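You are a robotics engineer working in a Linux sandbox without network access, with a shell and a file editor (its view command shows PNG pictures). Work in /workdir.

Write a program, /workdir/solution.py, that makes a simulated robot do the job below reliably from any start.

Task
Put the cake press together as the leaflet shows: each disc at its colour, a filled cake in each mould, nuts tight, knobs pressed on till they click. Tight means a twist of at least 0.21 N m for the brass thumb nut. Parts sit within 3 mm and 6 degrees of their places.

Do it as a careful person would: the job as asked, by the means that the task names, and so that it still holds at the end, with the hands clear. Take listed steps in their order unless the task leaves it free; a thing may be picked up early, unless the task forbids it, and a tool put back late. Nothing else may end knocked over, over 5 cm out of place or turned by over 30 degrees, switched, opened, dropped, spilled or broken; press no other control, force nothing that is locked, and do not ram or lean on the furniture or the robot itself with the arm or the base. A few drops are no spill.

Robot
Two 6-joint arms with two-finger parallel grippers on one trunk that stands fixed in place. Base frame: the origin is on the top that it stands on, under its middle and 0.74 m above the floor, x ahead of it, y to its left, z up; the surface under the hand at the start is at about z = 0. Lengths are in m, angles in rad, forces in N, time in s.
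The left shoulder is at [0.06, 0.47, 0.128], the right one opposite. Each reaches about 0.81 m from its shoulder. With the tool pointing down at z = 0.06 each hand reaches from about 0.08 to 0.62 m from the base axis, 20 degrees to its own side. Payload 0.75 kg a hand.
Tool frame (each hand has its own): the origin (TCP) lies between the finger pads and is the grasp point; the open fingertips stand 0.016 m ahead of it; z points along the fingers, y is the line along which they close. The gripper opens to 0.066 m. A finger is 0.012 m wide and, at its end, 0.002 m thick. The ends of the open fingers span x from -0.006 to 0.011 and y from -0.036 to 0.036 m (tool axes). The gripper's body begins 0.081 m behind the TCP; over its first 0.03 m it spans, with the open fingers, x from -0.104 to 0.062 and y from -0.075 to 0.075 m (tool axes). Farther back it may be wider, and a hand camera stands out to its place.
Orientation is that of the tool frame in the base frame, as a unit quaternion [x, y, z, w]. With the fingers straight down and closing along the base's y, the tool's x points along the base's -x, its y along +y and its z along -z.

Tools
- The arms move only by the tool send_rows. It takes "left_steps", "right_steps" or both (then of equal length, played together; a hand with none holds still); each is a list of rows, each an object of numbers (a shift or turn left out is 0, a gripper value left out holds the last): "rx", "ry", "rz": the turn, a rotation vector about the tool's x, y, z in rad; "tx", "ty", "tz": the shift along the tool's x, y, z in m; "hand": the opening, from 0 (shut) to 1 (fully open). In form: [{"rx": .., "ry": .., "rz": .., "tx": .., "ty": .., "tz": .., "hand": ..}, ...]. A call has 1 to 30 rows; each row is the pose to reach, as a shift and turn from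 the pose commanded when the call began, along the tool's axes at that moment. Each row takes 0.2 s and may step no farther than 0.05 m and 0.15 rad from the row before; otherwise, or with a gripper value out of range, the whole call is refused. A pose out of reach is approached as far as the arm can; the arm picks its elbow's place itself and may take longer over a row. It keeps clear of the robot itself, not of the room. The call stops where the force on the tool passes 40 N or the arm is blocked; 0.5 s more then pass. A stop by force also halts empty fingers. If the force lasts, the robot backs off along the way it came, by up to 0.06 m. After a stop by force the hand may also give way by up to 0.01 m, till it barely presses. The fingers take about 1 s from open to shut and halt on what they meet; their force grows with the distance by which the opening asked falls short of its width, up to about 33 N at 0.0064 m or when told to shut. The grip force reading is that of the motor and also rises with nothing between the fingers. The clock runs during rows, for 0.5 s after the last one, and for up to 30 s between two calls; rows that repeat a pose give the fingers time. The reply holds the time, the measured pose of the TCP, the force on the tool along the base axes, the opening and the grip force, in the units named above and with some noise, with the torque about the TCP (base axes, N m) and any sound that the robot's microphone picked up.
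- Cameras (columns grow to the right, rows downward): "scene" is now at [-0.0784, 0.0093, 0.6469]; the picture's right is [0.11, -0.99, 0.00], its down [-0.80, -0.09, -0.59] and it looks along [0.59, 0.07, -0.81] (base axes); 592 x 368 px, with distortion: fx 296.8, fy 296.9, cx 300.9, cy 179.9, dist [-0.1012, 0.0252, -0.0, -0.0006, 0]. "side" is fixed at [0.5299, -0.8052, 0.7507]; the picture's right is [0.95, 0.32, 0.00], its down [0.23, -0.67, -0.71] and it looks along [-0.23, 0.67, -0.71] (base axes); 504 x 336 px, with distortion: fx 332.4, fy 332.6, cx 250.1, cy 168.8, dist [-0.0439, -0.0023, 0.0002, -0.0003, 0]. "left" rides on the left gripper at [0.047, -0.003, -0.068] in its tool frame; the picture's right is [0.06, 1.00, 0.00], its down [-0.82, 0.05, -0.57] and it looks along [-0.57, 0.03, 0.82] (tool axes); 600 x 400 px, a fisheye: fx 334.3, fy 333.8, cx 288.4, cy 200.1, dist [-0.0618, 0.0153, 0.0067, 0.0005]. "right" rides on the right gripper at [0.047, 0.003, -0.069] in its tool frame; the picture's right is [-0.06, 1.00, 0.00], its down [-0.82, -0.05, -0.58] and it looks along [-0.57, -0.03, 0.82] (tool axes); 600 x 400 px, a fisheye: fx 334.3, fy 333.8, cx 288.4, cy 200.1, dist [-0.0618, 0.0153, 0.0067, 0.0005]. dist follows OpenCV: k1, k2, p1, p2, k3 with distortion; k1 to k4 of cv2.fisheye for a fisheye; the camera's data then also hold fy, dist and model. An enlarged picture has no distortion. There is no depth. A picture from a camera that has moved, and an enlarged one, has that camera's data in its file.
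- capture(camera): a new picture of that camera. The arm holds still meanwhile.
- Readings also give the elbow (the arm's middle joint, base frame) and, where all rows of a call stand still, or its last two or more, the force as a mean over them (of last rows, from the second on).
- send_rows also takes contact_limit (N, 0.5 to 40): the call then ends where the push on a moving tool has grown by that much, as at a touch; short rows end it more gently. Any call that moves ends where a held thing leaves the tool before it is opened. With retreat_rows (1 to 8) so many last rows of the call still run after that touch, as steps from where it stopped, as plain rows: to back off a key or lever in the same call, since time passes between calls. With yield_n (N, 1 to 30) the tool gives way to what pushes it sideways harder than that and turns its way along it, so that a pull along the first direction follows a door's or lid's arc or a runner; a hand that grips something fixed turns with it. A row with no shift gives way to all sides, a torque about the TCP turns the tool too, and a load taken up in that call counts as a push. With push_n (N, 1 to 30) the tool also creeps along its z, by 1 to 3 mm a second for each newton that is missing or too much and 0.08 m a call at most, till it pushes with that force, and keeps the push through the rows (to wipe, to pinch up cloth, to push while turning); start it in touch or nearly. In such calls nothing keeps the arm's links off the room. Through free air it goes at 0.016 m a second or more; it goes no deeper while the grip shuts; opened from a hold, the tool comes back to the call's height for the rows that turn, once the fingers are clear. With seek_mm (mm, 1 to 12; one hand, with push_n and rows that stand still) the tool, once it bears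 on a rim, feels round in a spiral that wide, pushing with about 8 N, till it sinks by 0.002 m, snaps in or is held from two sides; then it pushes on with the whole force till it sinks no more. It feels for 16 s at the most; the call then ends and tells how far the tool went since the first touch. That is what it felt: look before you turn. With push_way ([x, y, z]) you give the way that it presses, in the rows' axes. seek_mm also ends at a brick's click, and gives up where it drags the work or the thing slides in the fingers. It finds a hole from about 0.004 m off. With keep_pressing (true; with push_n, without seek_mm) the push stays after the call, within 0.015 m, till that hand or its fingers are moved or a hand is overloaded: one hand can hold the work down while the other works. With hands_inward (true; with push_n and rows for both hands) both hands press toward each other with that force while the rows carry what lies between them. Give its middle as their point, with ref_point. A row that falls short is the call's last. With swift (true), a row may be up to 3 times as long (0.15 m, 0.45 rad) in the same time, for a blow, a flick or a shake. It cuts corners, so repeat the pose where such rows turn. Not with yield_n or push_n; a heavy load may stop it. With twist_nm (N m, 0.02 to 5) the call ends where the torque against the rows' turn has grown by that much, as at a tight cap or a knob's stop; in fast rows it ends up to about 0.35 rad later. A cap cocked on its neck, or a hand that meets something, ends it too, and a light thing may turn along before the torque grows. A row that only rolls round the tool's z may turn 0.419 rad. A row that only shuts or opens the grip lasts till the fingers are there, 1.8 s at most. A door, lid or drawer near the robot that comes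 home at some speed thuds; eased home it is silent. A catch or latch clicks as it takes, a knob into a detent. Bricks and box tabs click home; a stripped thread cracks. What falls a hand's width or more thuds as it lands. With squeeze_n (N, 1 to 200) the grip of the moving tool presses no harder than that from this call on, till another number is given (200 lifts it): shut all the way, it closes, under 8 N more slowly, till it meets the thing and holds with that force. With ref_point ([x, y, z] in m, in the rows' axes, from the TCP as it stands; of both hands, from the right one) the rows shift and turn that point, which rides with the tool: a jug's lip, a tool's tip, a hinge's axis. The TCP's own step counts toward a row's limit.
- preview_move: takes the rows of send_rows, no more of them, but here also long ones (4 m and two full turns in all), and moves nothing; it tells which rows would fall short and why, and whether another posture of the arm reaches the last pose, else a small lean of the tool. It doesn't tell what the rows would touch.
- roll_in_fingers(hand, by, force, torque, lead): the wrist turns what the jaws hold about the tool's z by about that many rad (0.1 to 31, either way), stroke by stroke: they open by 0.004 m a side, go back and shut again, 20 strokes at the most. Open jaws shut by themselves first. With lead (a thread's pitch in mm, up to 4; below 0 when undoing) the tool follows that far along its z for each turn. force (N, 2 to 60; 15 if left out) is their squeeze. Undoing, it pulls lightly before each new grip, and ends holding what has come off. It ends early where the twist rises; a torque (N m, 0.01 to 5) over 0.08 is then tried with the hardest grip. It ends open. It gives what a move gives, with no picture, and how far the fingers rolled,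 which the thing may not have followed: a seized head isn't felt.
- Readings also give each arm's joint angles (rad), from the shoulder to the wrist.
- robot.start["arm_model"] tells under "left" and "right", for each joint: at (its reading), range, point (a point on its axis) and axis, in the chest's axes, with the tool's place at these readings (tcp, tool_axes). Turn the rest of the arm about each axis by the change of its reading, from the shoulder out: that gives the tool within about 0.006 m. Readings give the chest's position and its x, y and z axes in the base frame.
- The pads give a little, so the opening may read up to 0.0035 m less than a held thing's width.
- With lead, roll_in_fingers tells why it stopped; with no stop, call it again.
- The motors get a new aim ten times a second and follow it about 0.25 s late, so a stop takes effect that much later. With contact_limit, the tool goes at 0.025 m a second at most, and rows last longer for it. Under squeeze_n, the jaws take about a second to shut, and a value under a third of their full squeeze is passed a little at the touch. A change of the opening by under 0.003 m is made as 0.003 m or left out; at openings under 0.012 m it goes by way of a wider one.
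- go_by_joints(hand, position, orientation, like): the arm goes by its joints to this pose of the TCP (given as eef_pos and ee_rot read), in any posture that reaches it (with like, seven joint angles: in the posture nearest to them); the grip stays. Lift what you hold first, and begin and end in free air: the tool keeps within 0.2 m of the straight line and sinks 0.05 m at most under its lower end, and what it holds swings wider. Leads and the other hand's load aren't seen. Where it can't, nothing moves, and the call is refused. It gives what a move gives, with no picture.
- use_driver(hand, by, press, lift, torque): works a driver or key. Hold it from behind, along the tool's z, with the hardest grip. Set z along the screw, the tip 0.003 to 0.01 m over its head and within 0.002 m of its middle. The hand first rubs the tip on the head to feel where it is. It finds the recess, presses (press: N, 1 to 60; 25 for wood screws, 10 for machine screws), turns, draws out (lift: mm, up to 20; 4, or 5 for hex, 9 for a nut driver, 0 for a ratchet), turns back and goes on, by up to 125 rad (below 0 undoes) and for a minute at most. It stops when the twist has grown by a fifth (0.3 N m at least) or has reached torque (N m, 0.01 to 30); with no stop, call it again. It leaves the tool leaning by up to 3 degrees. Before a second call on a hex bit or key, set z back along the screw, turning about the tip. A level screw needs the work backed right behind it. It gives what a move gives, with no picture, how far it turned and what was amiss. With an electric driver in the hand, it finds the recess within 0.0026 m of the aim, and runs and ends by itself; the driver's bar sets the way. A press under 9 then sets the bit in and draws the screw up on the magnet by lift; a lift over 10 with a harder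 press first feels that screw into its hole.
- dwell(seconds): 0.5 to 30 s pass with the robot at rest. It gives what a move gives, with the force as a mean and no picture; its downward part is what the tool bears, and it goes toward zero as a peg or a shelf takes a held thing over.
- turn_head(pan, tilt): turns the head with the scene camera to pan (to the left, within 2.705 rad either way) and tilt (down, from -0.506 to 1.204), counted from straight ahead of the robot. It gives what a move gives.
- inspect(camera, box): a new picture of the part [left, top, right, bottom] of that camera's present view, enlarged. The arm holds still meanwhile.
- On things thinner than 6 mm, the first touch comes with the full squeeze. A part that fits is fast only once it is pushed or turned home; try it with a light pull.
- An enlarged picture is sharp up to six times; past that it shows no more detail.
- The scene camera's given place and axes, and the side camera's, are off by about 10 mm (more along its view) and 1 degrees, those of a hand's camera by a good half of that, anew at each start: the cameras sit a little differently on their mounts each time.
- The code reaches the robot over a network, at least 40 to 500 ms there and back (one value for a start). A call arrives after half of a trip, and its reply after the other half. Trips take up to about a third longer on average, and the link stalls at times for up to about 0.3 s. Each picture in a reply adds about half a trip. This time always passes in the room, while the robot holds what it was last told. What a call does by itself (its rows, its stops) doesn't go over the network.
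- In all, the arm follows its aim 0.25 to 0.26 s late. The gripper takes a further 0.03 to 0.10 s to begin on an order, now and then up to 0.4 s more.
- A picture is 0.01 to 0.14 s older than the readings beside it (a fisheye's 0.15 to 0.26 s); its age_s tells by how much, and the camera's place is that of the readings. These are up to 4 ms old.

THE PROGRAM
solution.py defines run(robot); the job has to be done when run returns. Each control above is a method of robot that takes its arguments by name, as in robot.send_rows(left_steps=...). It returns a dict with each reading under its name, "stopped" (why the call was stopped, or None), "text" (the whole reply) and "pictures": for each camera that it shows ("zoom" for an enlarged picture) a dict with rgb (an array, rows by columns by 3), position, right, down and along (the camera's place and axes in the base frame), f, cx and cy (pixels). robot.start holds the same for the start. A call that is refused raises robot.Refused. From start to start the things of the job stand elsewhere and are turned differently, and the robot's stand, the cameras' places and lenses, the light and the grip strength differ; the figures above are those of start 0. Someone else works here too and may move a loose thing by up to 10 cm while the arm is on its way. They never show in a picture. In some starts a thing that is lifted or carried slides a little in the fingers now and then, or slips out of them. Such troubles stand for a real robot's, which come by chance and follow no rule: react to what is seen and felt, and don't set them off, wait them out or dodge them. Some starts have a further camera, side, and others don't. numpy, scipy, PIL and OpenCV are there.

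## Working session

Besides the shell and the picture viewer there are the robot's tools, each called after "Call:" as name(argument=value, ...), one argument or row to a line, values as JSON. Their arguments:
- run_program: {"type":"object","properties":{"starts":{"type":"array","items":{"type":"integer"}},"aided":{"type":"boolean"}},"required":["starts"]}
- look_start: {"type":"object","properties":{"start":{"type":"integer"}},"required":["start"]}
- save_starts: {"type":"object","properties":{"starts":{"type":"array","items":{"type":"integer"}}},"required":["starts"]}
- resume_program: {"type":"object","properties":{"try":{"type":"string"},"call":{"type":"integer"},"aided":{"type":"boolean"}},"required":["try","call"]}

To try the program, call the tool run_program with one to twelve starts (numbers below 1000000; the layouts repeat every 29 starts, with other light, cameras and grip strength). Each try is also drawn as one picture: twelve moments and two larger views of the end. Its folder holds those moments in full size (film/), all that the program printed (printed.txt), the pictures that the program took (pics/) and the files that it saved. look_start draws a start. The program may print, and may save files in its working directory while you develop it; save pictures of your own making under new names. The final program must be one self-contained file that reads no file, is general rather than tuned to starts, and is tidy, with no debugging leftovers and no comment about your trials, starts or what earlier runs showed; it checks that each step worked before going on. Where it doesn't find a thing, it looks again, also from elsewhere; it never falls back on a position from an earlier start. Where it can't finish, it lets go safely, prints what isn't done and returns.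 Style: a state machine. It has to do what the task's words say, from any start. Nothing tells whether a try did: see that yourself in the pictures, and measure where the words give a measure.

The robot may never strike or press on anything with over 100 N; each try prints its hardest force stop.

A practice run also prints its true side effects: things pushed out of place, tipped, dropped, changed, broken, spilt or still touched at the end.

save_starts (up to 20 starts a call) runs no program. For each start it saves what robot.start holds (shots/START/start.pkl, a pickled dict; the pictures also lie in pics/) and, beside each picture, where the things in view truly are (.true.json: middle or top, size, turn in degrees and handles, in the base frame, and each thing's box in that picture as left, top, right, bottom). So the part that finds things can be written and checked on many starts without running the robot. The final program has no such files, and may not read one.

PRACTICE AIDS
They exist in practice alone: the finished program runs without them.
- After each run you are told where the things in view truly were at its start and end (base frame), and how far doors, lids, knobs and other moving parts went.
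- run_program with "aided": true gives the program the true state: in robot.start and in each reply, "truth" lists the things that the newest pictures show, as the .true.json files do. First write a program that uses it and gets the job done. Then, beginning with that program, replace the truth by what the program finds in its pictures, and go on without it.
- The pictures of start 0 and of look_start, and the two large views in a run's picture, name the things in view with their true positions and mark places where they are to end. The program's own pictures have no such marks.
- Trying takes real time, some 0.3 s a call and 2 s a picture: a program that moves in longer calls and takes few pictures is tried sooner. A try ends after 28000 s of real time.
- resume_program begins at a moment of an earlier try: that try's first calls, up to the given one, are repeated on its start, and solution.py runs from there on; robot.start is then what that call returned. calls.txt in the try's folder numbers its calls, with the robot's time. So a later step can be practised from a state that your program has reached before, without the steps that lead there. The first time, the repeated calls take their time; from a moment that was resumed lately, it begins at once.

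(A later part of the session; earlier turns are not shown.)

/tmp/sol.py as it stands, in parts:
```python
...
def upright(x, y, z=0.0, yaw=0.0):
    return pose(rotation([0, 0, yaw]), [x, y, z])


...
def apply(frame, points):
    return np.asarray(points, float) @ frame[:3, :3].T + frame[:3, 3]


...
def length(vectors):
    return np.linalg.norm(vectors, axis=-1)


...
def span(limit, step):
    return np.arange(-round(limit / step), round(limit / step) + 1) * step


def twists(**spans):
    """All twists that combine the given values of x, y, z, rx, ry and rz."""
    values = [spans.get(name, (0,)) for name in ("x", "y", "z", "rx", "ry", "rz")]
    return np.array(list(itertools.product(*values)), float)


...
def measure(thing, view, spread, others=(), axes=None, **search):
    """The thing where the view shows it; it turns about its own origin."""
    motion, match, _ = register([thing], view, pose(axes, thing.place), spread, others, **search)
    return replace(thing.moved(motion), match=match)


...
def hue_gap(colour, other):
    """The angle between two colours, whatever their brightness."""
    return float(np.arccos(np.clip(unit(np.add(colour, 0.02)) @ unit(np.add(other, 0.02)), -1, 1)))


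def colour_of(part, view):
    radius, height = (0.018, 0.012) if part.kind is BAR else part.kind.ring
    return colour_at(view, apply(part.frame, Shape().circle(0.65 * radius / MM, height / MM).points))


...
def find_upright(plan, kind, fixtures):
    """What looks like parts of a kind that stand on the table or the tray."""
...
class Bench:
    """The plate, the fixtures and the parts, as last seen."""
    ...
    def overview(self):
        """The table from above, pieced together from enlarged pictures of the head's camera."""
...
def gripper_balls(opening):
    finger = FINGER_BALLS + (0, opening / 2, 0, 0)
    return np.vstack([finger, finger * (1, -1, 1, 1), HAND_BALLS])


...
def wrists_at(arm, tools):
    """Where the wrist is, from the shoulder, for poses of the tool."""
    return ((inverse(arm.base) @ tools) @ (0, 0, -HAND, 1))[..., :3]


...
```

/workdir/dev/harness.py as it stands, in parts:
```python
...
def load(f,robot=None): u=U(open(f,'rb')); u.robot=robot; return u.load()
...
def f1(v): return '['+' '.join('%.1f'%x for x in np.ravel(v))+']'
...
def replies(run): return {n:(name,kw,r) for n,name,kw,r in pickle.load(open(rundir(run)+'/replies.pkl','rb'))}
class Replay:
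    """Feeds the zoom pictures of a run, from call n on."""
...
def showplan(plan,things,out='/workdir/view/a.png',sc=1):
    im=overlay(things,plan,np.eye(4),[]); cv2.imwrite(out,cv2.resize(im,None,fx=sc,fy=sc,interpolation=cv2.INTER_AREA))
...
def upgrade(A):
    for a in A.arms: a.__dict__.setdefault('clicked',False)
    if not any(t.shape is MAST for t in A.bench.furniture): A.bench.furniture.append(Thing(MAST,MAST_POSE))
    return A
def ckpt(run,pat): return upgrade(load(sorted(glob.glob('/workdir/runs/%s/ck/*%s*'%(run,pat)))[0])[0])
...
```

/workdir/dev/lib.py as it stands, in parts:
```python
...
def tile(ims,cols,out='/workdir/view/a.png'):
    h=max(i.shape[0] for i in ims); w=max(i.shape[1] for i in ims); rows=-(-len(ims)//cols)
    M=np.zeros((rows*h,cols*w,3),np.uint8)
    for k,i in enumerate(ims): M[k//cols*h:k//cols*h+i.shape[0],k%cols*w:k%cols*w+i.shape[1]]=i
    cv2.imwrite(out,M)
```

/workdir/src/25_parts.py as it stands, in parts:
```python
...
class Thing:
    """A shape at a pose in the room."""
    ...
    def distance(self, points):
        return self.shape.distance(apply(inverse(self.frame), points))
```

```bash
cd /workdir; sed -n 300,560p src/70_machine.py
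```

```text
        self.travel(self.arm, park_pose(self.arm))
        stance = self.brace = self.transfer.brace
        arm = stance.arm
        arm.open(stance.opening)
        self.travel(arm, stance.gate)
        arm.move_straight(stance.way[1])
        arm.settle(stance.tool, 0.6 * MM)
        arm.sink_till_touch(0.008)
        arm.shut(200)
        if not arm.grips(PLUNGER.width):
            raise Setback("the fingers missed the plunger's rod")
        return State.CARRY if self.arm.held else State.APPROACH

    def carry(self):
        arm, transfer = self.arm, self.transfer
        self.find_held(arm.look())
        stance = place_stance(arm, arm.held.kind, transfer.goal, transfer.final, inverse(arm.held.frame),
                              with_brace(self.bench.things, transfer.brace))
        if stance is None:
            raise Setback(f"the {arm.held.kind.name} cannot be set down as it is held")
        self.stance = stance
        self.travel(arm, stance.gate)
        return State.ALIGN

    def align(self):
        arm, kind, final = self.arm, self.arm.held.kind, self.transfer.final
        for _ in range(1 + final):
            view = arm.look()
            self.find_held(view)
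            self.find_receiver(view)
            arm.settle(self.tool_over(self.aim_point(), (kind.entry - kind.seat) * final + 0.003),
                       (0.5 if final else 2) * MM)
        return State.LOWER

    def lower(self):
        arm, kind, final = self.arm, self.arm.held.kind, self.transfer.final
        goal = self.tool_over(self.aim_point(), (kind.fall + kind.perch) * final - 0.001)
        arm.move_straight(goal)
        if arm.tool[2, 3] - goal[2, 3] > 0.003:
            arm.settle(goal, 1.5 * MM, 3)
        if arm.tool[2, 3] - goal[2, 3] > 0.004:
            raise Setback(f"the {kind.name} does not go down into its place")
        self.hand_over()
        return State.SCREW if kind is NUT and final else State.RELEASE

    def release(self):
        arm, part = self.arm, self.transfer.part
        arm.open(self.stance.opening)
        arm.follow(climb(arm, arm.tool, part.place[2] + part.kind.height + TIP + 0.015))
        if self.brace and self.fastened:
            self.brace.arm.open(self.brace.opening)
        return State.VIEW_CAKE if part.kind is CAKE and self.transfer.final else State.VERIFY

    def verify(self):
        part, seen = self.transfer.part, self.find_placed()
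        kind, error = part.kind, seen.place - self.transfer.goal[:3, 3]
        if seen.match > 0.35:
            part.frame = seen.frame
        if self.fastened:
            self.nudges += 1
            askew = kind is KNOB and seen.match > 0.5 and length(error[:2]) > CENTRED
            return State.CENTRE_KNOB if askew and self.nudges <= NUDGES else State.ACCEPT
        if seen.match <= 0.35:
            self.bench.loose.remove(part)
            raise Setback(f"the {kind.name} is not where it was put")
        if not self.transfer.final:
            return State.CHOOSE
        if length(error[:2]) > 0.005 or error[2] > kind.perch + 0.004:
            raise Setback(f"the {kind.name} does not sit in its place")
        if kind is KNOB:
            return State.PRESS if self.brace else State.BRACE_ROD
        return State.SCREW if kind is NUT else State.ACCEPT

    def view_cake(self):
        """Brings the hand that can look into the mould most steeply over it."""
        mould = self.receiver()
        stance = easiest_pick(self.arms, mould, self.bench.all_but(mould, self.transfer.part))
        if stance is None:
            raise Setback("no hand gets over the mould")
        self.stance = stance
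        self.use(stance.arm)
        self.arm.open(stance.opening)
        self.travel(self.arm, shifted(stance.gate, 0.025 * UP))
        return State.VERIFY_CAKE

    def verify_cake(self):
        cake, mould, view = self.transfer.part, self.receiver(), self.arm.look()
        before = mould.frame
        self.find_receiver(view)
        self.stance = replace(self.stance, way=mould.frame @ inverse(before) @ self.stance.way)
        seen = cake_in(mould, view)
        cake.frame = seen.frame
        error = length(seen.place - self.transfer.goal[:3, 3])
        if seen.match > 0.6 and error < CENTRED:
            return State.ACCEPT
        self.nudges += 1
        if self.nudges <= NUDGES:
            return State.LEVEL_CAKE if seen.match <= 0.6 and self.nudges % 2 else State.CENTRE_CAKE
        if seen.match > 0.5 and error < 0.003:
            return State.ACCEPT
        self.nudges = 0
        raise Setback("the cake does not lie right in its mould")

    def level_cake(self):
        """A cake that hangs askew in its mould looks off centre: the fingertips press that side down."""
        arm, cake, seat = self.arm, self.transfer.part, self.transfer.goal[:3, 3]
        top = self.fingertips_at(seat + 0.012 * unit(cake.place - seat) + (CAKE.height + 0.002) * UP)
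        arm.open(0)
        for height in (0.035, 0, 0.035):
            arm.move_straight(shifted(top, height * UP))
        return State.VIEW_CAKE

    def centre_cake(self):
        """Takes the mould, which has some play on its disc, and pushes the cake to the middle with it."""
        arm, stance, mould, seat = self.arm, self.stance, self.receiver(), self.transfer.goal[:3, 3]
        way = unit(seat - self.transfer.part.place)
        arm.settle(stance.tool, 0.8 * MM)
        arm.shut(200)
        arm.move_straight(shifted(stance.tool, 0.003 * UP))
        arm.push(arm.tool, (0.5 + self.nudges) * way)
        shift = (seat + 0.0006 * way - mould.place) * (1, 1, 0)
        mould.frame = shifted(mould.frame, shift)
        arm.settle(shifted(stance.tool, shift), 0.8 * MM, 3)
        arm.open(stance.opening)
        arm.move_straight(stance.gate)
        return State.VIEW_CAKE

    def screw(self):
        """Runs the nut down stroke by stroke till it meets the bar."""
        arm = self.arm
        height = NUT.perch if arm.grips(NUT.width) else self.regrip_nut()
        for _ in range(16):
            near = height < PITCH + 0.0006
            arm.shut(200 if near else 12)
            angle = min(arm.limits[1, 5] - 0.03 - arm.joints[5], 4.4 if near else 6)
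            reply = arm.roll(angle, 0.15 if near else 0.4, 0.8 * PITCH * angle / (2 * np.pi), twist_nm=0.07)
            if near and reply["stopped"]:
                return State.TIGHTEN
            height = self.regrip_nut()
        raise Setback("the nut does not run down")

    def tighten(self):
        """Twists on in small steps till the wrist reads enough torque, or the fingers slip round."""
        arm = self.arm
        self.regrip_nut(PAD[0])
        arm.shut(200)
        joints, torques, reached = arm.joints, [0.0, 0.0], 0.0
        while reached < AIMED_TORQUE and len(torques) < 50:
            joints[5] += 0.018
            torques.append(arm.send([arm.aim(joints, 0)] * 2)[arm.hand + "_moment"][2] - WRIST_FRICTION)
            reached = max(reached, np.mean(torques[-3:]))
        if reached < TIGHT + 0.02:
            raise Setback("the nut is not tight yet")
        self.tight = True
        return State.RELEASE

    def press(self):
        """Bears down on the knob with the fingertips, harder and harder, till it is heard to snap on."""
        arm, knob = self.arm, self.transfer.part
        top = self.fingertips_at(knob.place + KNOB.height * UP)
        arm.open(0.013)
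        arm.settle(shifted(top, 0.008 * UP), 0.6 * MM)
        arm.move_straight(shifted(top, 0.001 * UP))
        start = aim = arm.tool
        for force in range(5, 34, 2):
            if self.fastened or arm.tool[2, 3] < start[2, 3] - 0.007:
                break
            arm.push(aim, -force * UP)
            aim = shifted(aim, difference(start, arm.tool)[:3] * (1, 1, 0))
        arm.move_straight(shifted(top, 0.015 * UP))
        if not self.fastened:
            raise Setback("the knob did not click")
        return State.RELEASE

    def centre_knob(self):
        """Lifts the plunger a little by its knob and lets it down upright."""
        arm, knob, tool = self.arm, self.transfer.part, self.stance.tool
        arm.settle(shifted(tool, (knob.place - self.transfer.goal[:3, 3]) * (1, 1, 0)), 0.6 * MM)
        arm.shut(200)
        arm.settle(shifted(tool, 0.003 * UP), 0.5 * MM)
        return State.RELEASE

    def accept(self):
        self.withdraw_brace()
        self.bench.loose.remove(self.transfer.part)
        self.bench.seated[self.job] = self.transfer.part
        self.failures, self.nudges, self.tight = Counter(), 0, False
        for arm in self.arms:
            arm.clicked = False
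        return State.CHOOSE

    def inspect(self):
        """A last look at the whole press, with the hands clear."""
        self.use(None)
        plan = self.bench.overview()
        for (kind, index), part in self.bench.seated.items():
            if kind in (BAR, NUT, KNOB) and not self.bench.confirms(plan, part):
                print(f"Not confirmed by the last look: {kind.name} {index + 1}")
        return State.DONE

    def recover(self):
        """Tries again with a part that is still held, puts it back, or clears the hands for a new look."""
        arm, count = self.arm, self.setbacks[self.job]
        if arm is None:
            return State.SURVEY
        arm.relax()
        if arm.held and arm.grips(arm.held.kind.width) and not self.fastened:
            self.withdraw_brace()
            if count % 2 == 0 or count >= PATIENCE:
                self.transfer = replace(self.transfer, goal=self.transfer.part.frame, final=False, brace=None)
            return State.BRACE_ROD if self.transfer.brace else State.CARRY
        if arm.held and self.fastened:
            self.hand_over()
        arm.held = None
        if self.stance:
            arm.open(self.stance.opening)
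        self.withdraw_brace()
        return State.ACCEPT if self.job and self.fastened else State.SURVEY

    def give_up(self):
        """Sets down what is held, clears the hands and tells what is not done."""
        for arm in self.arms:
            with suppress(Setback, self.robot.Refused):
                if arm.held:
                    arm.sink_till_touch()
                    arm.open(self.stance.opening)
                    arm.held = None
        for clear in (self.withdraw_brace, partial(self.use, None)):
            with suppress(Setback, self.robot.Refused):
                clear()
        print("Not done:", ", ".join(f"{kind.name} {index + 1}" for kind, index in JOBS
                                     if (kind, index) not in self.bench.seated))
        return State.DONE


def run(robot):
    assembly = Assembly(robot)
    while assembly.state is not State.DONE:
        assembly.step()
```

```bash
cd /workdir; cat dev/harness.py; cat dev/wrapper.py; cat dev/script.py; cat dev/ed.py; cat dev/sum.py dev/rd.py dev/pl.py dev/ck.py
```

```text
"""Development wrapper: log.txt, overlays (ov/), checkpoints (ck/NCALL_STATE.pkl)."""
import sys; sys.path.insert(0,'/workdir/dev')
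import lib,io,traceback
from lib import *
CONST={k:v for k,v in vars(lib).items() if isinstance(v,(Kind,Shape))}
CONST.update({k.name+'.shape':k.shape for k in KINDS})
class P(pickle.Pickler):
    def persistent_id(s,o):
        if isinstance(o,Spy): return 'robot'
        if isinstance(o,lib.State): return 'State.'+o.name
        for k,v in CONST.items():
            if v is o: return k
class U(pickle.Unpickler):
    robot=None
    def persistent_load(s,k): return s.robot if k=='robot' else lib.State[k[6:]] if k.startswith('State.') else CONST[k]
def save(o,f): P(open(f,'wb')).dump(o)
def load(f,robot=None): u=U(open(f,'rb')); u.robot=robot; return u.load()
LOGF=None
def log(*a):
    print(*a,file=LOGF or sys.stdout,flush=True)
def f1(v): return '['+' '.join('%.1f'%x for x in np.ravel(v))+']'
KNOWN=('stops so far','clock','left_','right_','chest','head pan','left joints','right joints')
class Spy:
    def __init__(s,robot,n=0): s.r=robot; s.n=n; s.start=robot.start; s.Refused=robot.Refused; s.clock=0; s.truth=None; s.replies=[]
    def __getattr__(s,name):
        def call(**kw):
            r=getattr(s.r,name)(**kw); s.n+=name!='preview_move'; s.clock=r.get('clock',s.clock); s.last=r
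            if r.get('truth') and r.get('pictures'): s.truth=r['truth']
            s.replies.append((s.n,name,kw,{k:v for k,v in r.items() if k!='pictures'}))
            if name not in('capture','inspect'):
                x=[l for l in r['text'].split('\n') if l.strip() and not l.startswith(KNOWN)]
                if x: log('    #%d %s:'%(s.n,name),' / '.join(x)[:600])
            return r
        return call
_reg=lib.register; NOV=[0]
def register(things,view,pivot,spread,others=(),trials=None,blur=2.0,tries=1):
    r=_reg(things,view,pivot,spread,others,trials,blur,tries)
    if view.size[0]<1000 and LOGF and not QUIET[0]:
        NOV[0]+=1; t=things[0]; name=t.kind.name if t.kind else 'plate' if len(things)==1 else 'all'
        log('    ov%d %s %s m=%.2f'%(NOV[0],sys._getframe(2 if sys._getframe(1).f_code.co_name=='measure' else 1).f_code.co_name,name,r[1]),f1(difference(inverse(pivot)@r[0]@pivot,np.eye(4))*1000))
        cv2.imwrite('ov/%d.jpg'%NOV[0],overlay(things,view,r[0],others))
        v=object.__new__(View); v.__dict__.update(view.__dict__,_directions={},rgb=view.rgb.astype(np.float16))
        save((things,v,pivot,spread,others,trials,blur,tries),'ov/%d.pkl'%NOV[0])
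    return r
QUIET=[False]
def loadov(f):
    a=list(load(f)); a[1].rgb=a[1].rgb.astype(np.float32); return a
def overlay(things,view,motion,others,sc=1):
    mv=[t.moved(motion) for t in things]; oth=[o for o in others if o not in things]
    e=np.vstack([visible_edges(t,view,mv+oth) for t in mv])
    return draw(view,[Outline(view,e[:,:3],e[:,3:],lambda x:inverse(view.camera))],0,sc)
lib.register=register
def begin(robot,ck=None):
    global LOGF
    LOGF=open('log.txt','w'); os.makedirs('ov',exist_ok=True); os.makedirs('ck',exist_ok=True)
    if ck:
        spy=Spy(robot,int(os.path.basename(ck).split('_')[0])); A,spy.start=load(ck,spy)
        upgrade(A)
        for k,v in dict(failures=Counter(),nudges=0,tight=False).items(): A.__dict__.setdefault(k,v)
        if A.transfer: A.transfer.__dict__.setdefault('lean',0.0)
    else: spy=Spy(robot); A=Assembly(spy)
    return A,spy
def go(A,spy,until=lambda A:False):
    try:
        while A.state is not State.DONE and not until(A):
            st=A.state; slim={'pictures':{'scene':spy.start['pictures']['scene']}}
            save((A,slim),'ck/%04d_%s.pkl'%(spy.n,st.name)); t=time.process_time(); n=spy.n
            so=sys.stdout; sys.stdout=buf=io.StringIO()
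            try: A.step()
            finally: sys.stdout=so
            if buf.getvalue(): print(buf.getvalue(),end=''); log('!!',buf.getvalue().strip())
            x=''
            if st is State.CHOOSE and A.state is State.APPROACH:
                T=A.transfer; x='%s %d %s %s from %s lean %.0f cost %.1f'%(A.job[0].name,A.job[1],T.pick.arm.hand,'final' if T.final else 'to '+f1(T.goal[:2,3]*1000),f1(T.part.place*1000),180-lean_of(T.pick.tool)/DEG,T.cost)
            elif A.arm and A.arm.held: x='w=%.1f part-goal %s'%(A.arm.opening*1000,f1(((A.arm.tool@A.arm.held.frame)[:3,3]-A.transfer.goal[:3,3])*1000))
            elif st in(State.VERIFY,State.VERIFY_CAKE): x='part-goal %s tilt %.1f'%(f1((A.transfer.part.place-A.transfer.goal[:3,3])*1000),lean_of(A.transfer.part.frame)/DEG)+' '+truth_near(spy,A.job[0].name,A.transfer.goal[:3,3]+A.job[0].height/2*UP)
            log('%s%s #%d t=%.0f cpu=%.1f'%('' if st is State.CHOOSE else '  ',st.name,n,spy.clock,time.process_time()-t),x)
        save((A,{'pictures':{'scene':spy.start['pictures']['scene']}}),'ck/%04d_END.pkl'%spy.n)
    except Exception: log(traceback.format_exc()); print(traceback.format_exc()[-600:])
    pickle.dump(spy.replies,open('replies.pkl','wb'))
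def rundir(n): return sorted(glob.glob('/workdir/runs/%s*'%n.rstrip('/')))[0]
def picture(run,n):
    f=[f for f in glob.glob(rundir(run)+'/pics/%03d_*.json'%n) if 'true' not in f][0]
    d=json.load(open(f)); d['rgb']=cv2.imread(f[:-4]+'png')[...,::-1]; return d
def replies(run): return {n:(name,kw,r) for n,name,kw,r in pickle.load(open(rundir(run)+'/replies.pkl','rb'))}
class Replay:
    """Feeds the zoom pictures of a run, from call n on."""
    def __init__(s,run,n=0):
        s.run=run; s.ns=sorted(int(os.path.basename(f).split('_')[0]) for f in glob.glob(rundir(run)+'/pics/*zoom*.png')); s.ns=[k for k in s.ns if k>n]
        s.start={'pictures':{'scene':dict(json.load(open('/workdir/start0/pics/000_scene.json')),rgb=np.zeros((368,592,3)))}}
    def inspect(s,**kw): return {'pictures':{'zoom':picture(s.run,s.ns.pop(0))}}
def showplan(plan,things,out='/workdir/view/a.png',sc=1):
    im=overlay(things,plan,np.eye(4),[]); cv2.imwrite(out,cv2.resize(im,None,fx=sc,fy=sc,interpolation=cv2.INTER_AREA))
def truth_near(spy,name,near):
    T=spy.truth['things'] if isinstance(spy.truth,dict) else spy.truth or []
    c=sorted([t for t in T if name in t['name']],key=lambda t:length(np.array(t['centre'])-near))
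    return 'TRUE %s tilt %s'%(f1((np.array(c[0]['centre'])-near)*1000),c[0]['tilt']) if c else ''
def upgrade(A):
    for a in A.arms: a.__dict__.setdefault('clicked',False)
    if not any(t.shape is MAST for t in A.bench.furniture): A.bench.furniture.append(Thing(MAST,MAST_POSE))
    return A
def ckpt(run,pat): return upgrade(load(sorted(glob.glob('/workdir/runs/%s/ck/*%s*'%(run,pat)))[0])[0])
def at_job(run,job):
    for f in sorted(glob.glob('/workdir/runs/%s/ck/*CHOOSE*'%run)):
        A=load(f)[0]
        if len(A.bench.seated)==JOBS.index(job): return upgrade(A)
import sys; sys.path.insert(0,'/workdir/dev')
from harness import *
def run(robot):
    ck=open('/workdir/dev/resume.txt').read().split()
    A,spy=begin(robot,glob.glob(rundir(ck[0])+'/ck/%s*'%ck[1])[0] if ck and robot.start.get('clock',1)>0 else None)
    exec(open('/workdir/dev/script.py').read(),dict(globals(),A=A,spy=spy))
go(A,spy)
import glob
def sub(n, old, new):
    path=glob.glob('/workdir/src/%s*'%n)[0]
    s=open(path).read(); assert s.count(old)==1,(path,old[:70],s.count(old)); open(path,'w').write(s.replace(old,new))
def between(n, a, b, new):
    """replace from the start of a up to (not including) b"""
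    path=glob.glob('/workdir/src/%s*'%n)[0]
    s=open(path).read(); assert s.count(a)==1,(path,a,s.count(a)); i=s.index(a); j=s.index(b,i+len(a)) if b else len(s); open(path,'w').write(s[:i]+new+s[j:])
import sys,glob,re
for d in sorted(glob.glob('/workdir/runs/%s'%sys.argv[1]+'*'*('start' not in sys.argv[1]))):
    out=[];cur=d.split('/')[-1]
    for l in open(d+'/log.txt'):
        l=l.rstrip(); w=l.split()
        if not w: continue
        if l.startswith('CHOOSE'):
            out.append(cur); m=re.search(r'cpu=\S+ (\w+ \d \w)\w+ (\w+).*lean (\S+) cost (\S+)',l)
            cur='%s %s'%(w[1],'%s%s l%s c%s:'%(m[1],'' if m[2]=='final' else ' RELAY',m[3],m[4]) if m else 'CHOOSE')
        elif w[0].startswith('ov'):
            m=float(w[3][2:])
            if m<.5: cur+=' %s:%s%.2f'%(w[0],w[1].replace('find_','')[:4],m)
        elif w[0] in('GRASP',) and len(w)>4: cur+=' '+w[4]
        elif w[0].startswith('VERIFY'): cur+=' '+w[2]+' '+' '.join(w[5:])
        elif w[0].isupper() and w[0] in('APPROACH','GRASP','CARRY','LOWER','RELEASE','ALIGN','CALIBRATE','RECOVER','ACCEPT','VIEW_CAKE','BRACE_ROD','SEARCH'): pass
        elif w[0].isupper(): cur+=' '+w[0]+w[1]
        elif 'out of reach' in l: cur+='' if cur.endswith('OOR') else ' '+w[0]+('body' if 'body' in l else '')+'OOR'
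        elif 'torque grew' in l: pass
        elif w[0][0]=='#' and 'left the tool' in l and 'heard' not in l: cur+=' '+w[0]+'LEFT'
        elif l.endswith('heard: snap'): cur+=' snap'
        elif w[0]=='!!': cur+='\n   '+l[:110].replace('Setback in ','')
        else: cur+='\n      '+l.strip()[:int(sys.argv[3]) if len(sys.argv)>3 else 230]
    out.append(cur); print('\n'.join(out[int(sys.argv[2]) if len(sys.argv)>2 else 0:]))
import sys; sys.path.insert(0,'/workdir/dev')
from harness import *
run,a0,b0=sys.argv[1],int(sys.argv[2]),int(sys.argv[3]); R=replies(run)
cks=sorted(glob.glob(rundir(run)+'/ck/*'),key=os.path.getmtime); last=None
for n in range(a0,b0+1):
    if n not in R or 'left_eef_pos' not in R[n][2]: continue
    ck=[f for f in cks if int(os.path.basename(f)[:4])<n][-1]
    if ck!=last: A,_=load(ck); last=ck; print(os.path.basename(ck))
    name,kw,r=R[n]; h=kw.get('hand') or ('left' if 'left_steps' in kw else 'right'); a=[x for x in A.arms if x.hand==h][0]; a.read(r)
    x=difference(a.tool@a.held.frame,A.transfer.goal)[:3] if a.held else difference(a.tool,(A.stance if a is A.arm or not A.transfer.brace else A.transfer.brace).tool)[:3]
    print(n,name[:4],len(kw.get(h+'_steps',[])),h[0],'t%.0f'%r['clock'],f1(x*1000),'w%.1f'%(r[h+'_gripper_width']*1000),'g%.0f'%r[h+'_gripper_force'],'F',f1(r.get(h+'_mean force',r[h+'_contact_force'])),'Mz',r[h+'_moment'][2],'roll %.2f'%a.readings[5])
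from harness import *
for d in sorted(glob.glob('/workdir/runs/%s*'%sys.argv[1])):
    out=os.path.basename(d)[9:]+':'; seen=set()
    for f in sorted(glob.glob(d+'/ck/*CHOOSE*')):
        A=upgrade(load(f)[0]); n=len(A.bench.seated)
        if n in seen or n==len(JOBS): continue
        seen.add(n); A.failures=Counter(); A.setbacks=Counter()
        try:
            A.choose(); T=A.transfer; out+=' %s%s%s%.0f/%.0f'%(A.job[0].name[0].upper(),T.pick.arm.hand[0],'' if T.final else '*',T.lean/DEG,T.cost)
        except Setback as e: out+=' !'+A.job[0].name
    print(out)
import glob,re,sys
for f in sorted(glob.glob('/workdir/runs/%s*/log.txt'%sys.argv[1])):
    out=f.split('/')[3][9:]+':'; m=None
    for l in open(f):
        if 'cake_in' in l: m=l.split()[3][3:]
        elif 'VERIFY' in l and m:
            v=[x.split() for x in re.findall(r'\[([^]]*)\]',l)]
            out+=' %s(%s,%s|%s)'%(m,v[0][0],v[0][1],'%.0f,%.0f,t%s'%(float(v[1][0])-.7,float(v[1][1]),l.split()[-1]) if len(v)>1 else '?'); m=None
        elif l.startswith('CHOOSE') and 'cake' in l: out+='\n   l'+l.split()[-3]
        elif l.split()[0] in('LEVEL_CAKE','CENTRE_CAKE'): out+=' '+l.split()[0][0]
    print(out.replace(',t0)',')'))
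```

```bash
cd /workdir; cat dev/build.py; cat dev/lib.py; cat dev/crop.py dev/ov.py; ls runs | tail -30; nproc; free -g; df -h /workdir
```

```text
import glob,sys
s='\n\n\n'.join(open(f).read().strip('\n') for f in sorted(glob.glob('/workdir/src/*.py')))+'\n'
open(sys.argv[1] if len(sys.argv)>1 else '/workdir/solution.py','w').write(s)
for i,l in enumerate(s.split('\n')):
    if len(l)>120: print('long',i+1,len(l))
print(s.count('\n'),'lines')
import ast,builtins,symtable,re
T=ast.parse(s); top=symtable.symtable(s,'s','exec'); G={x.get_name() for x in top.get_symbols() if x.is_assigned() or x.is_imported() or x.is_namespace()}
def walk(t):
    for x in t.get_symbols():
        n=x.get_name()
        if x.is_global() and n not in G and not hasattr(builtins,n): print('undefined',n,'in',t.get_name())
    for c in t.get_children(): walk(c)
walk(top)
for f in ast.walk(T):
    if isinstance(f,ast.FunctionDef):
        N=[x for x in ast.walk(f) if isinstance(x,ast.Name)]
        for n in ({x.id for x in N if isinstance(x.ctx,ast.Store)}|{a.arg for a in f.args.args})-{x.id for x in N if isinstance(x.ctx,ast.Load)}-{'_','self'}: print('unused local',n,'in',f.name)
D={}
for c in T.body:
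    if isinstance(c,ast.ClassDef):
        A=[x for x in ast.walk(c) if isinstance(x,ast.Attribute) and getattr(x.value,'id','')=='self']
        d=D[c.name]={x.attr for x in A if isinstance(x.ctx,ast.Store)}|{getattr(f,'name',None) or getattr(getattr(f,'target',None) or (getattr(f,'targets',[0])[0]),'id',None) for f in c.body}
        for x in A:
            if x.attr not in d: print('no attr',c.name,x.attr)
for x in ast.walk(T):
    if isinstance(x,ast.Attribute):
        o=getattr(x.value,'id',None) or getattr(x.value,'attr',None)
        k={'arm':'Arm','bench':'Bench','transfer':'Transfer','stance':'Stance','brace':'Stance','pick':'Stance','kind':'Kind','part':'Thing','view':'View','geometry':'Geometry'}.get(o)
        if k and x.attr not in D[k]: print('no attr',o,x.attr,x.lineno)
S=set(re.findall(r'State\.([A-Z_]+)',s))
for n in S-{'DONE'}:
    if n.lower() not in D['Assembly']: print('no state',n)
for n in G|{a for d in D.values() for a in d if a}:
    if len(re.findall(r'\b%s\b'%n,s))<2 and n.upper() not in S and n!='run': print('unused',n)
import glob,pickle,json,sys,os,time
for _f in sorted(glob.glob('/workdir/src/*.py')): exec(compile(open(_f).read(),_f,'exec'))
np.set_printoptions(precision=2,suppress=True,linewidth=200)
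def draw(view,outs,x,sc=2):
    im=cv2.resize(np.clip(view.rgb,0,255).astype(np.uint8)[...,::-1],None,fx=sc,fy=sc,interpolation=cv2.INTER_CUBIC)
    for o in outs:
        if o.view is not view or not len(o.points): continue
        for p,m in zip(o.pixels(x),o.matched(x)):
            cv2.circle(im,tuple(np.round(((p+.5)*sc-.5)*8).astype(int).tolist()),7,(0,255,0) if m else (0,0,255),-1,cv2.LINE_AA,3)
    return im
def tile(ims,cols,out='/workdir/view/a.png'):
    h=max(i.shape[0] for i in ims); w=max(i.shape[1] for i in ims); rows=-(-len(ims)//cols)
    M=np.zeros((rows*h,cols*w,3),np.uint8)
    for k,i in enumerate(ims): M[k//cols*h:k//cols*h+i.shape[0],k%cols*w:k%cols*w+i.shape[1]]=i
    cv2.imwrite(out,M)
"""crop.py RUNPREFIX start:n ... : enlarged crops with the refitted outline (raw left, overlay right if RAW=1)"""
from harness import *
def crop(a,size=330,raw=False,margin=1.5):
    things,view,pivot,spread,others,trials,blur,tries=a
    m,match,_=lib.register(*a); p=view.project(np.vstack([visible_edges(t.moved(m),view,[])[:,:3] for t in things]))
    c=(p.max(0)+p.min(0))/2; h=max((p.max(0)-p.min(0)).max()/2*margin,20); sc=size/2/h
    im=overlay(things,view,m,others,sc) if not raw else draw(view,[],0,sc)
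    im=cv2.getRectSubPix(im,(size,size),tuple((c*sc).tolist())); cv2.putText(im,'%.2f'%match,(3,14),0,.5,(255,255,255)); return im
if __name__=='__main__':
    ims=[]
    for w in sys.argv[2:]:
        s,n=w.split(':'); a=loadov('/workdir/runs/%s_start%s/ov/%s.pkl'%(sys.argv[1],s,n))
        if os.environ.get('RAW'): ims.append(crop(a,raw=True))
        ims.append(crop(a))
    tile(ims,4)
import sys,glob; sys.path.insert(0,'/workdir/dev')
from lib import *
ims=[]
for n in sys.argv[2:]:
    s,_,k=n.rpartition(':'); d=glob.glob('/workdir/runs/%s'%sys.argv[1]+('_start'+s if s else '*'))[0]
    im=cv2.imread(glob.glob(f'{d}/pics/{int(k[1:]):03d}_*.png')[0] if k[0]=='p' else f'{d}/ov/{k}.jpg'); cv2.putText(im,n,(5,20),0,.7,(0,255,255),2); ims.append(im)
tile(ims,min(len(ims),3 if len(ims)!=4 else 2))
029_start1
030_start11
030_start12
030_start14
030_start16
030_start18
030_start2
030_start21
030_start28
030_start5
030_start6
030_start7
030_start8
031_start12
032_start19
032_start28
033_start19
034_start19
035_start19
036_start19
037_start11
037_start15
037_start17
037_start20
037_start22
037_start23
037_start25
037_start26
037_start27
037_start28
2
               total        used        free      shared  buff/cache   available
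Mem:               3           0           3           0           0           3
Swap:              0           0           0
Filesystem      Size  Used Avail Use% Mounted on
/dev/vda        252G   18G   64G  22% /
```

```bash
cd /workdir/dev; python sum.py 037_start15 14 200 | cut -c1-420; echo; grep -h -o "#[0-9]* send_rows:.*body.*" ../runs/0*/log.txt | head -5 | cut -c1-500
```

```text
#418 plunger 2 r l10 c5.3: w=10.8 ov184:rece0.49 t=891 [0.6 1.1 -2.5] tilt 0.3 TRUE [1.6 1.0 0.0] tilt 0
#441 bar 0 r l0 c0.3: w=31.5 t=942 [0.0 -0.7 0.6] tilt 0.3 TRUE [0.6 -1.0 0.0] tilt 0
#471 nut 0 l l0 c2.2: w=28.3 SCREW#493 TIGHTEN#533 t=1122 [0.0 -0.3 0.3] tilt 0.0
#550 nut 1 r l0 c1.0: #556bodyOOR
   !! APPROACH: the right hand does not get where it should SURVEY#569
#580 nut 1 r l0 c4.3: #583bodyOOR
   !! APPROACH: the right hand does not get where it should SURVEY#596
#607 nut 1 r l0 c6.4: #610bodyOOR
   !! APPROACH: the right hand does not get where it should SURVEY#623
#634 nut 1 r l0 c8.4: #637bodyOOR
   !! APPROACH: the right hand does not get where it should SURVEY#650
#661 nut 1 r l0 c10.5: #664bodyOOR
   !! APPROACH: the right hand does not get where it should SURVEY#677
#688 nut 1 r l0 c12.3: #691bodyOOR
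   !! APPROACH: the right hand does not get where it should SURVEY#704
#715 CHOOSE
   !! Not done: nut 2, knob 1, knob 2, knob 3 GIVE_UP#715

#756 send_rows: left hand out of reach, approached as far as the arm can: row 17 (row 17: the arm would meet the robot's body; short by 0.009 m and 0.0 rad)
#759 send_rows: left hand out of reach, approached as far as the arm can: row 2 (row 2: the arm would meet the robot's body; short by 0.003 m and 0.0 rad)
#761 send_rows: left hand out of reach, approached as far as the arm can: row 2 (row 2: the arm would meet the robot's body; short by 0.005 m and 0.0 rad)
#763 send_rows: left hand out of reach, approached as far as the arm can: row 2 (row 2: the arm would meet the robot's body; short by 0.005 m and 0.0 rad)
#765 send_rows: left hand out of reach, approached as far as the arm can: row 2 (row 2: the arm would meet the robot's body; short by 0.005 m and 0.0 rad)
```

```bash
cd /workdir/dev; python sum.py 037_start22 0 200 | cut -c1-330 | tail -32
```

```text
037_start22 CLEAR_VIEW#0 SURVEY#3
#67 disc 0 l l0 c3.0: w=49.8 t=210 [0.2 0.7 -0.3] tilt 0.0 TRUE [0.6 0.9 0.0] tilt 0
#89 disc 1 l l0 c0.6: w=49.8 t=274 [-0.1 -0.4 -0.1] tilt 0.0 TRUE [0.6 -1.1 0.0] tilt 0
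#119 disc 2 l RELAY l0 c7.1: w=50.2
   !! ALIGN: the left hand does not get where it should
   !! ALIGN: the left hand does not get where it should ov56:part0.46 t=349 [1.8 -1.5 -0.0] tilt 0.0 TRUE [1.8 -1.4 0.9] tilt 0
#157 disc 2 l l20 c7.9: w=50.2 t=400 [0.2 0.2 -0.8] tilt 0.0 TRUE [0.6 -0.1 0.0] tilt 0
#182 mould 0 l l0 c0.0: w=56.6 t=446 [-0.8 1.8 -0.8] tilt 0.0 TRUE [-0.4 0.9 0.0] tilt 0
#205 mould 1 l l0 c1.6: w=57.0 t=500 [1.4 0.2 -0.4] tilt 0.0 TRUE [1.6 0.9 0.0] tilt 0
#230 mould 2 l RELAY l0 c4.1: w=56.6
   !! ALIGN: the left hand does not get where it should ov108:part0.44 ov111:part0.47
   !! ALIGN: the left hand does not get where it should ov114:part0.35 ov117:part0.32 t=599 [1.4 -0.8 0.0] tilt 0.0 TRUE [1.3 -0.9 0.5] tilt 0
#275 mould 2 l RELAY l10 c5.3: w=56.6
   !! ALIGN: the left hand does not get where it should ov129:part0.42 ov132:part0.46
   !! ALIGN: the left hand does not get where it should ov135:part0.31 ov138:part0.21 t=683 [0.3 -0.9 -0.0] tilt 0.0 TRUE [1.3 -0.3 0.5] tilt 0
#317 mould 2 l RELAY l10 c5.7: w=56.6 ov147:part0.39
   !! LOWER: the mould does not go down into its place ov150:part0.26 ov151:part0.31 ov152:part0.48 ov153:part0.29 ov154:part0.25 ov155:part0.44
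   !! LOWER: the left hand does not get where it should ov156:part0.28 ov157:part0.35 ov158:part0.46 ov159:part0.25 ov160:part0.29 ov161:part0.44
   !! LOWER: the mould does not go down into its place ov162:part0.21 ov163:part0.27 ov164:part0.45 ov165:part0.22 ov166:part0.34 ov167:part0.45
   !! LOWER: the mould does not go down into its place ov168:part0.43 t=833 [-0.9 -0.2 -0.0] tilt 0.0 TRUE [-0.8 0.1 0.7] tilt 0
#394 CHOOSE
   !! Not done: mould 3, cake 1, cake 2, cake 3, plunger 1, plunger 2, plunger 3, bar 1, nut 1, nut 2, knob 1, kn GIVE_UP#394
```

```bash
cd /workdir/dev; python rd.py 037_start22 128 142; python - <<'E'
from harness import *
R=replies('037_start22')
for n in (131,133,134,135):
    if n in R and 'left_joint angles' in R[n][2]: r=R[n][2]; print(n,r['left_joint angles'],r['left_eef_pos'],r['left_elbow'],r['left_contact_force'],r['left_moment'])
A=ckpt('037_start22','*ALIGN')
fs=sorted(glob.glob('/workdir/runs/037_start22/ck/01[23]*'));print([os.path.basename(f) for f in fs])
A=upgrade(load([f for f in fs if 'ALIGN' in f][0])[0]); a=A.arm
print(a.tool, a.joints, a.geometry.zeros, length(wrists_at(a,a.tool)))
for t in A.bench.things:
    b=gripper_balls(a.opening); d=t.distance(apply(a.tool,b[:,:3]))-b[:,3]
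    if d.min()<.04: print(t.kind and t.kind.name, t.place, d.min(), b[d.argmin()]*1000)
E
ls ../runs/037_start22 ../runs/037_start22/film
```

```text
0125_GRASP.pkl
128 send 7 l t295 [-0.8 -0.4 15.6] w50.2 g33 F [-0.6 -1.0 -1.9] Mz 0.04 roll 0.39
0128_CARRY.pkl
130 go_b 0 l t296 [132.7 246.8 14.6] w50.2 g33 F [-0.1 1.0 -3.2] Mz 0.06 roll 0.39
131 send 23 l t302 [1.6 -0.2 22.5] w50.2 g32 F [1.7 -5.4 -1.1] Mz -0.04 roll 0.11
0131_ALIGN.pkl
133 send 7 l t305 [2.4 -4.0 15.3] w50.2 g33 F [1.6 -5.9 7.9] Mz -0.08 roll 0.11
134 send 5 l t307 [2.4 -4.0 14.6] w50.2 g33 F [0.9 10.3 2.5] Mz -0.01 roll 0.11
135 send 5 l t310 [2.1 -3.5 15.1] w50.2 g32 F [-1.2 21.2 -0.5] Mz -0.02 roll 0.11
136 send 5 l t311 [2.6 -4.1 14.7] w50.2 g33 F [3.4 -15.3 10.1] Mz -0.1 roll 0.11
137 send 5 l t313 [2.7 -4.1 14.1] w50.2 g33 F [-1.3 13.1 1.8] Mz -0.01 roll 0.11
0137_RECOVER.pkl
138 go_b 0 l t314 [2.4 -3.0 14.3] w50.2 g33 F [-0.4 1.4 -0.7] Mz -0.03 roll 0.11
0138_CARRY.pkl
140 go_b 0 l t316 [2.3 -3.2 14.6] w50.2 g33 F [-0.5 0.8 -1.7] Mz -0.01 roll 0.11
141 send 7 l t319 [-1.3 -1.7 26.0] w50.2 g33 F [-0.1 -6.0 -1.1] Mz -0.02 roll 0.10
131 [1.468, 0.752, 0.0, 1.033, 0.066, 1.372, -0.112] [0.1023, -0.0672, 0.043] [0.085, 0.223, 0.3058] [1.7, -5.4, -1.1] [0.06, -0.09, -0.04]
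133 [1.468, 0.759, 0.0, 1.045, 0.065, 1.333, -0.11] [0.1033, -0.0709, 0.0358] [0.0859, 0.222, 0.3049] [1.6, -5.9, 7.9] [0.38, 0.1, -0.08]
134 [1.468, 0.756, 0.0, 1.054, 0.063, 1.323, -0.106] [0.1033, -0.0708, 0.0351] [0.0859, 0.222, 0.3049] [0.9, 10.3, 2.5] [-0.41, 0.04, -0.01]
135 [1.47, 0.757, 0.0, 1.052, 0.063, 1.328, -0.106] [0.1029, -0.0704, 0.0355] [0.0852, 0.222, 0.3049] [-1.2, 21.2, -0.5] [-0.36, -0.04, -0.02]
['0125_GRASP.pkl', '0128_CARRY.pkl', '0131_ALIGN.pkl', '0137_RECOVER.pkl', '0138_CARRY.pkl']
[[-0.    1.    0.    0.1 ]
 [ 1.    0.    0.01 -0.07]
 [ 0.01  0.   -1.    0.04]
 [ 0.    0.    0.    1.  ]] [-1.49  0.74  1.03  0.01  1.37  0.08] [-0.02 -0.01 -0.    0.07 -0.01 -0.03] 0.5537653280218178
None [0. 0. 0.] 0.021020068839555737 [ 22.6 -66.6 -78.4  12. ]
None [-0.   0.   0.1] 0.027352420581149412 [ 22.6 -66.6 -78.4  12. ]
../runs/037_start22:
calls.txt
ck
film
film.png
log.txt
ov
pics
printed.txt
replies.pkl
solution.py

../runs/037_start22/film:
00_0s.png
01_42s.png
02_88s.png
03_115s.png
04_146s.png
05_208s.png
06_260s.png
07_361s.png
08_456s.png
09_576s.png
10_790s.png
11_841s.png
```

```bash
cd /workdir/dev; ls ../runs/037_start22/pics | grep -E "^1(3|4)" | grep png; python - <<'E'
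import cv2
from lib import *
ims=[cv2.imread('/workdir/runs/037_start22/'+f) for f in ('pics/132_left.png','pics/139_left.png','film/09_576s.png','film/10_790s.png')]
print([i.shape for i in ims]); tile(ims,2)
E
```

```text
131_left.png
137_left.png
148_left.png[ WARN:0@0.258] global loadsave.cpp:275 findDecoder imread_('/workdir/runs/037_start22/pics/132_left.png'): can't open/read file: check file path/integrity
[ WARN:0@0.258] global loadsave.cpp:275 findDecoder imread_('/workdir/runs/037_start22/pics/139_left.png'): can't open/read file: check file path/integrity
Traceback (most recent call last):
  File "<stdin>", line 4, in <module>
AttributeError: 'NoneType' object has no attribute 'shape'
```

View /workdir/view/a.png

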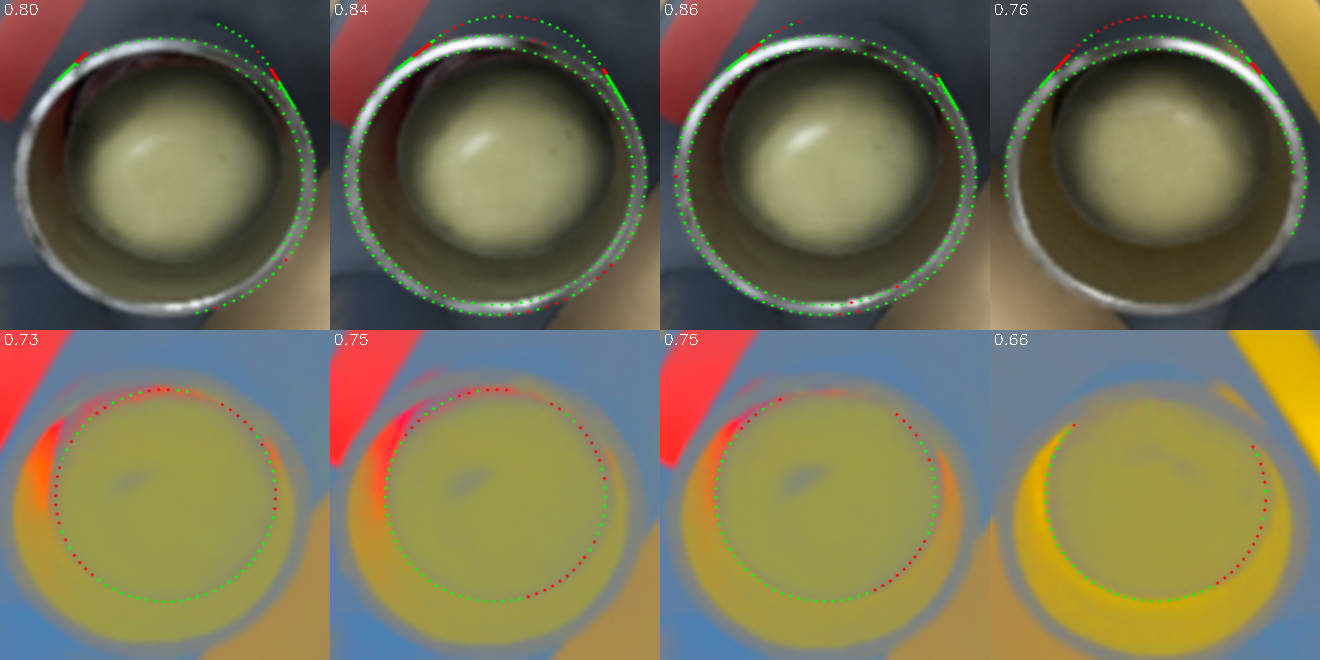

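```bash
cd /workdir/dev; python - <<'E'
import cv2
from lib import *
ims=[cv2.imread('/workdir/runs/037_start22/'+f) for f in ('pics/131_left.png','pics/137_left.png','film/09_576s.png','film/10_790s.png')]
print([i.shape for i in ims]); tile(ims,2)
E
sed -n 125,140p ../runs/037_start22/calls.txt | cut -c1-150
```

```text
[(400, 600, 3), (400, 600, 3), (400, 640, 3), (400, 640, 3)]
125 287.8 s capture
126 290.5 s send_rows
127 292.4 s send_rows
128 294.7 s send_rows
129 295.1 s capture
130 296.5 s go_by_joints
131 302.2 s send_rows
132 302.6 s capture
133 305.3 s send_rows
134 307.3 s send_rows
135 309.5 s send_rows
136 311.4 s send_rows
137 313.4 s send_rows
138 314.5 s go_by_joints
139 315.0 s capture
140 316.4 s go_by_joints
```

View /workdir/view/a.png

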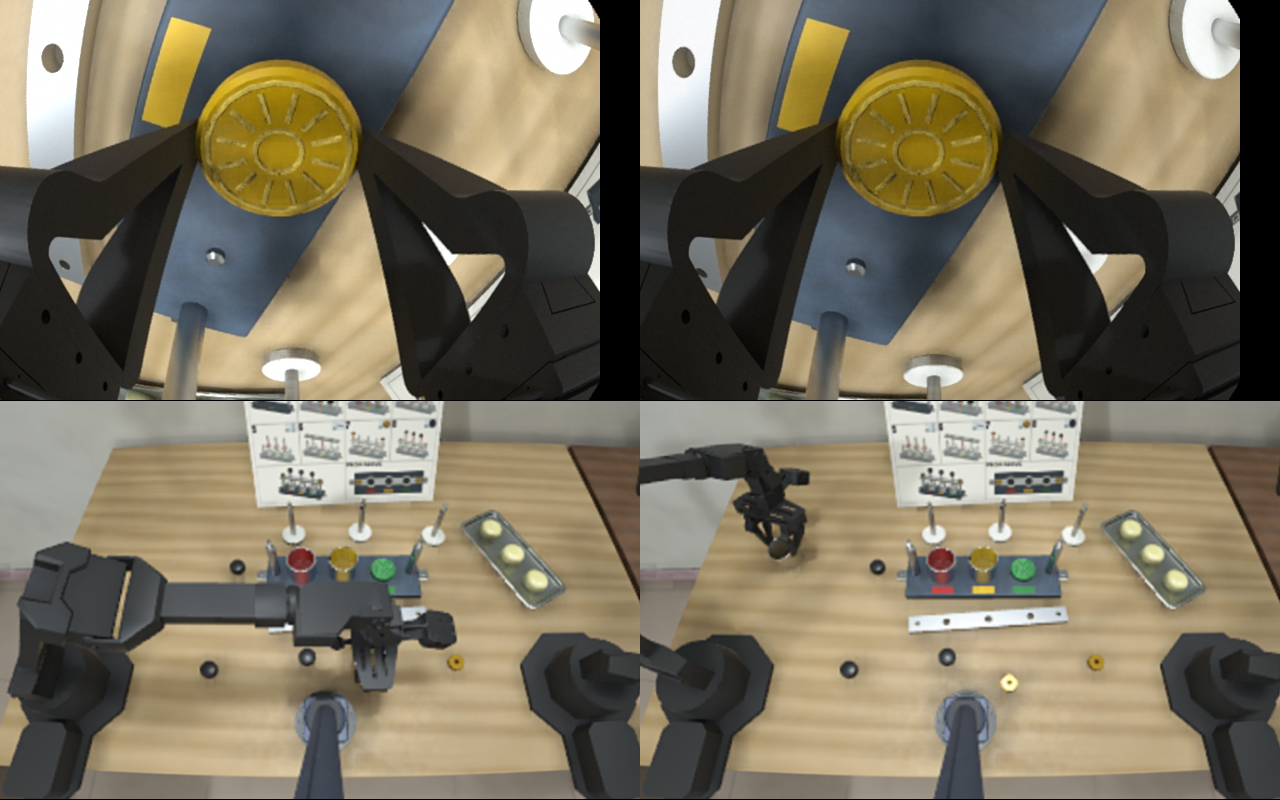

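```bash
cd /workdir/dev; python - <<'E'
from harness import *
A=ckpt('037_start22','CHOOSE')
for t in A.bench.loose: print(t.kind.name,f1(t.place*1000),'%.2f'%t.match,t.colour)
b=Bench(Replay('037_start22')); plan=b.overview()
for k in (NUT,):
    for t in find_upright(plan,k,b.fixtures): print('cand',f1(t.place*1000),t.match,t.colour)
p=measure(Thing(NUT.shape,upright(.08,-.075),NUT),plan,(.01,.01,0,0,0,0),trials=twists(x=span(.03,.001),y=span(.03,.001)),tries=3)
print(p.place,p.match,colour_of(p,plan),hue_gap(colour_of(p,plan),(0.8,.67,.27)))
showplan(plan,A.bench.loose,sc=1)
E
```

```text
bar [194.5 -43.7 0.0] 0.99 [1.08 0.99 0.89]
nut [104.6 -240.0 -0.0] 0.95 [0.74 0.55 0.17]
cake [277.8 -442.6 4.0] 0.93 [0.97 0.88 0.58]
cake [411.8 -374.6 4.0] 0.93 [0.99 0.89 0.59]
cake [344.6 -408.6 4.0] 0.93 [0.99 0.9  0.59]
mould [353.5 295.1 -0.0] 0.89 [0.45 0.36 0.24]
plunger [401.6 72.0 -0.0] 0.88 [1.05 0.96 0.83]
plunger [407.1 -75.9 -0.0] 0.87 [1.09 0.99 0.87]
plunger [397.0 -239.2 -0.0] 0.87 [1.03 0.94 0.82]
mould [497.9 394.2 -0.0] 0.85 [0.38 0.31 0.21]
mould [335.7 392.9 -0.0] 0.85 [0.43 0.34 0.23]
disc [452.6 302.8 -0.0] 0.81 [0.98 0.75 0.17]
disc [403.4 202.1 0.0] 0.80 [0.89 0.27 0.22]
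knob [116.9 34.8 -0.0] 0.80 [0.26 0.25 0.23]
knob [92.0 214.3 -0.0] 0.80 [0.26 0.24 0.23]
disc [232.9 177.3 0.0] 0.78 [0.4  0.64 0.38]
knob [312.6 186.6 -0.0] 0.76 [0.2  0.19 0.17]
nut [9.9 577.1 -0.0] 0.50 [0.71 0.57 0.37]
cand [104.6 -240.0 -0.0] 0.9516129032258065 [0.74 0.55 0.17]
cand [451.9 309.7 -0.0] 0.48 [0.98 0.74 0.17]
cand [9.9 577.1 -0.0] 0.5 [0.71 0.57 0.37]
[ 0.07 -0.07 -0.  ] 0.8387096774193549 [1.12 1.01 0.74] 0.19767216368580798
```

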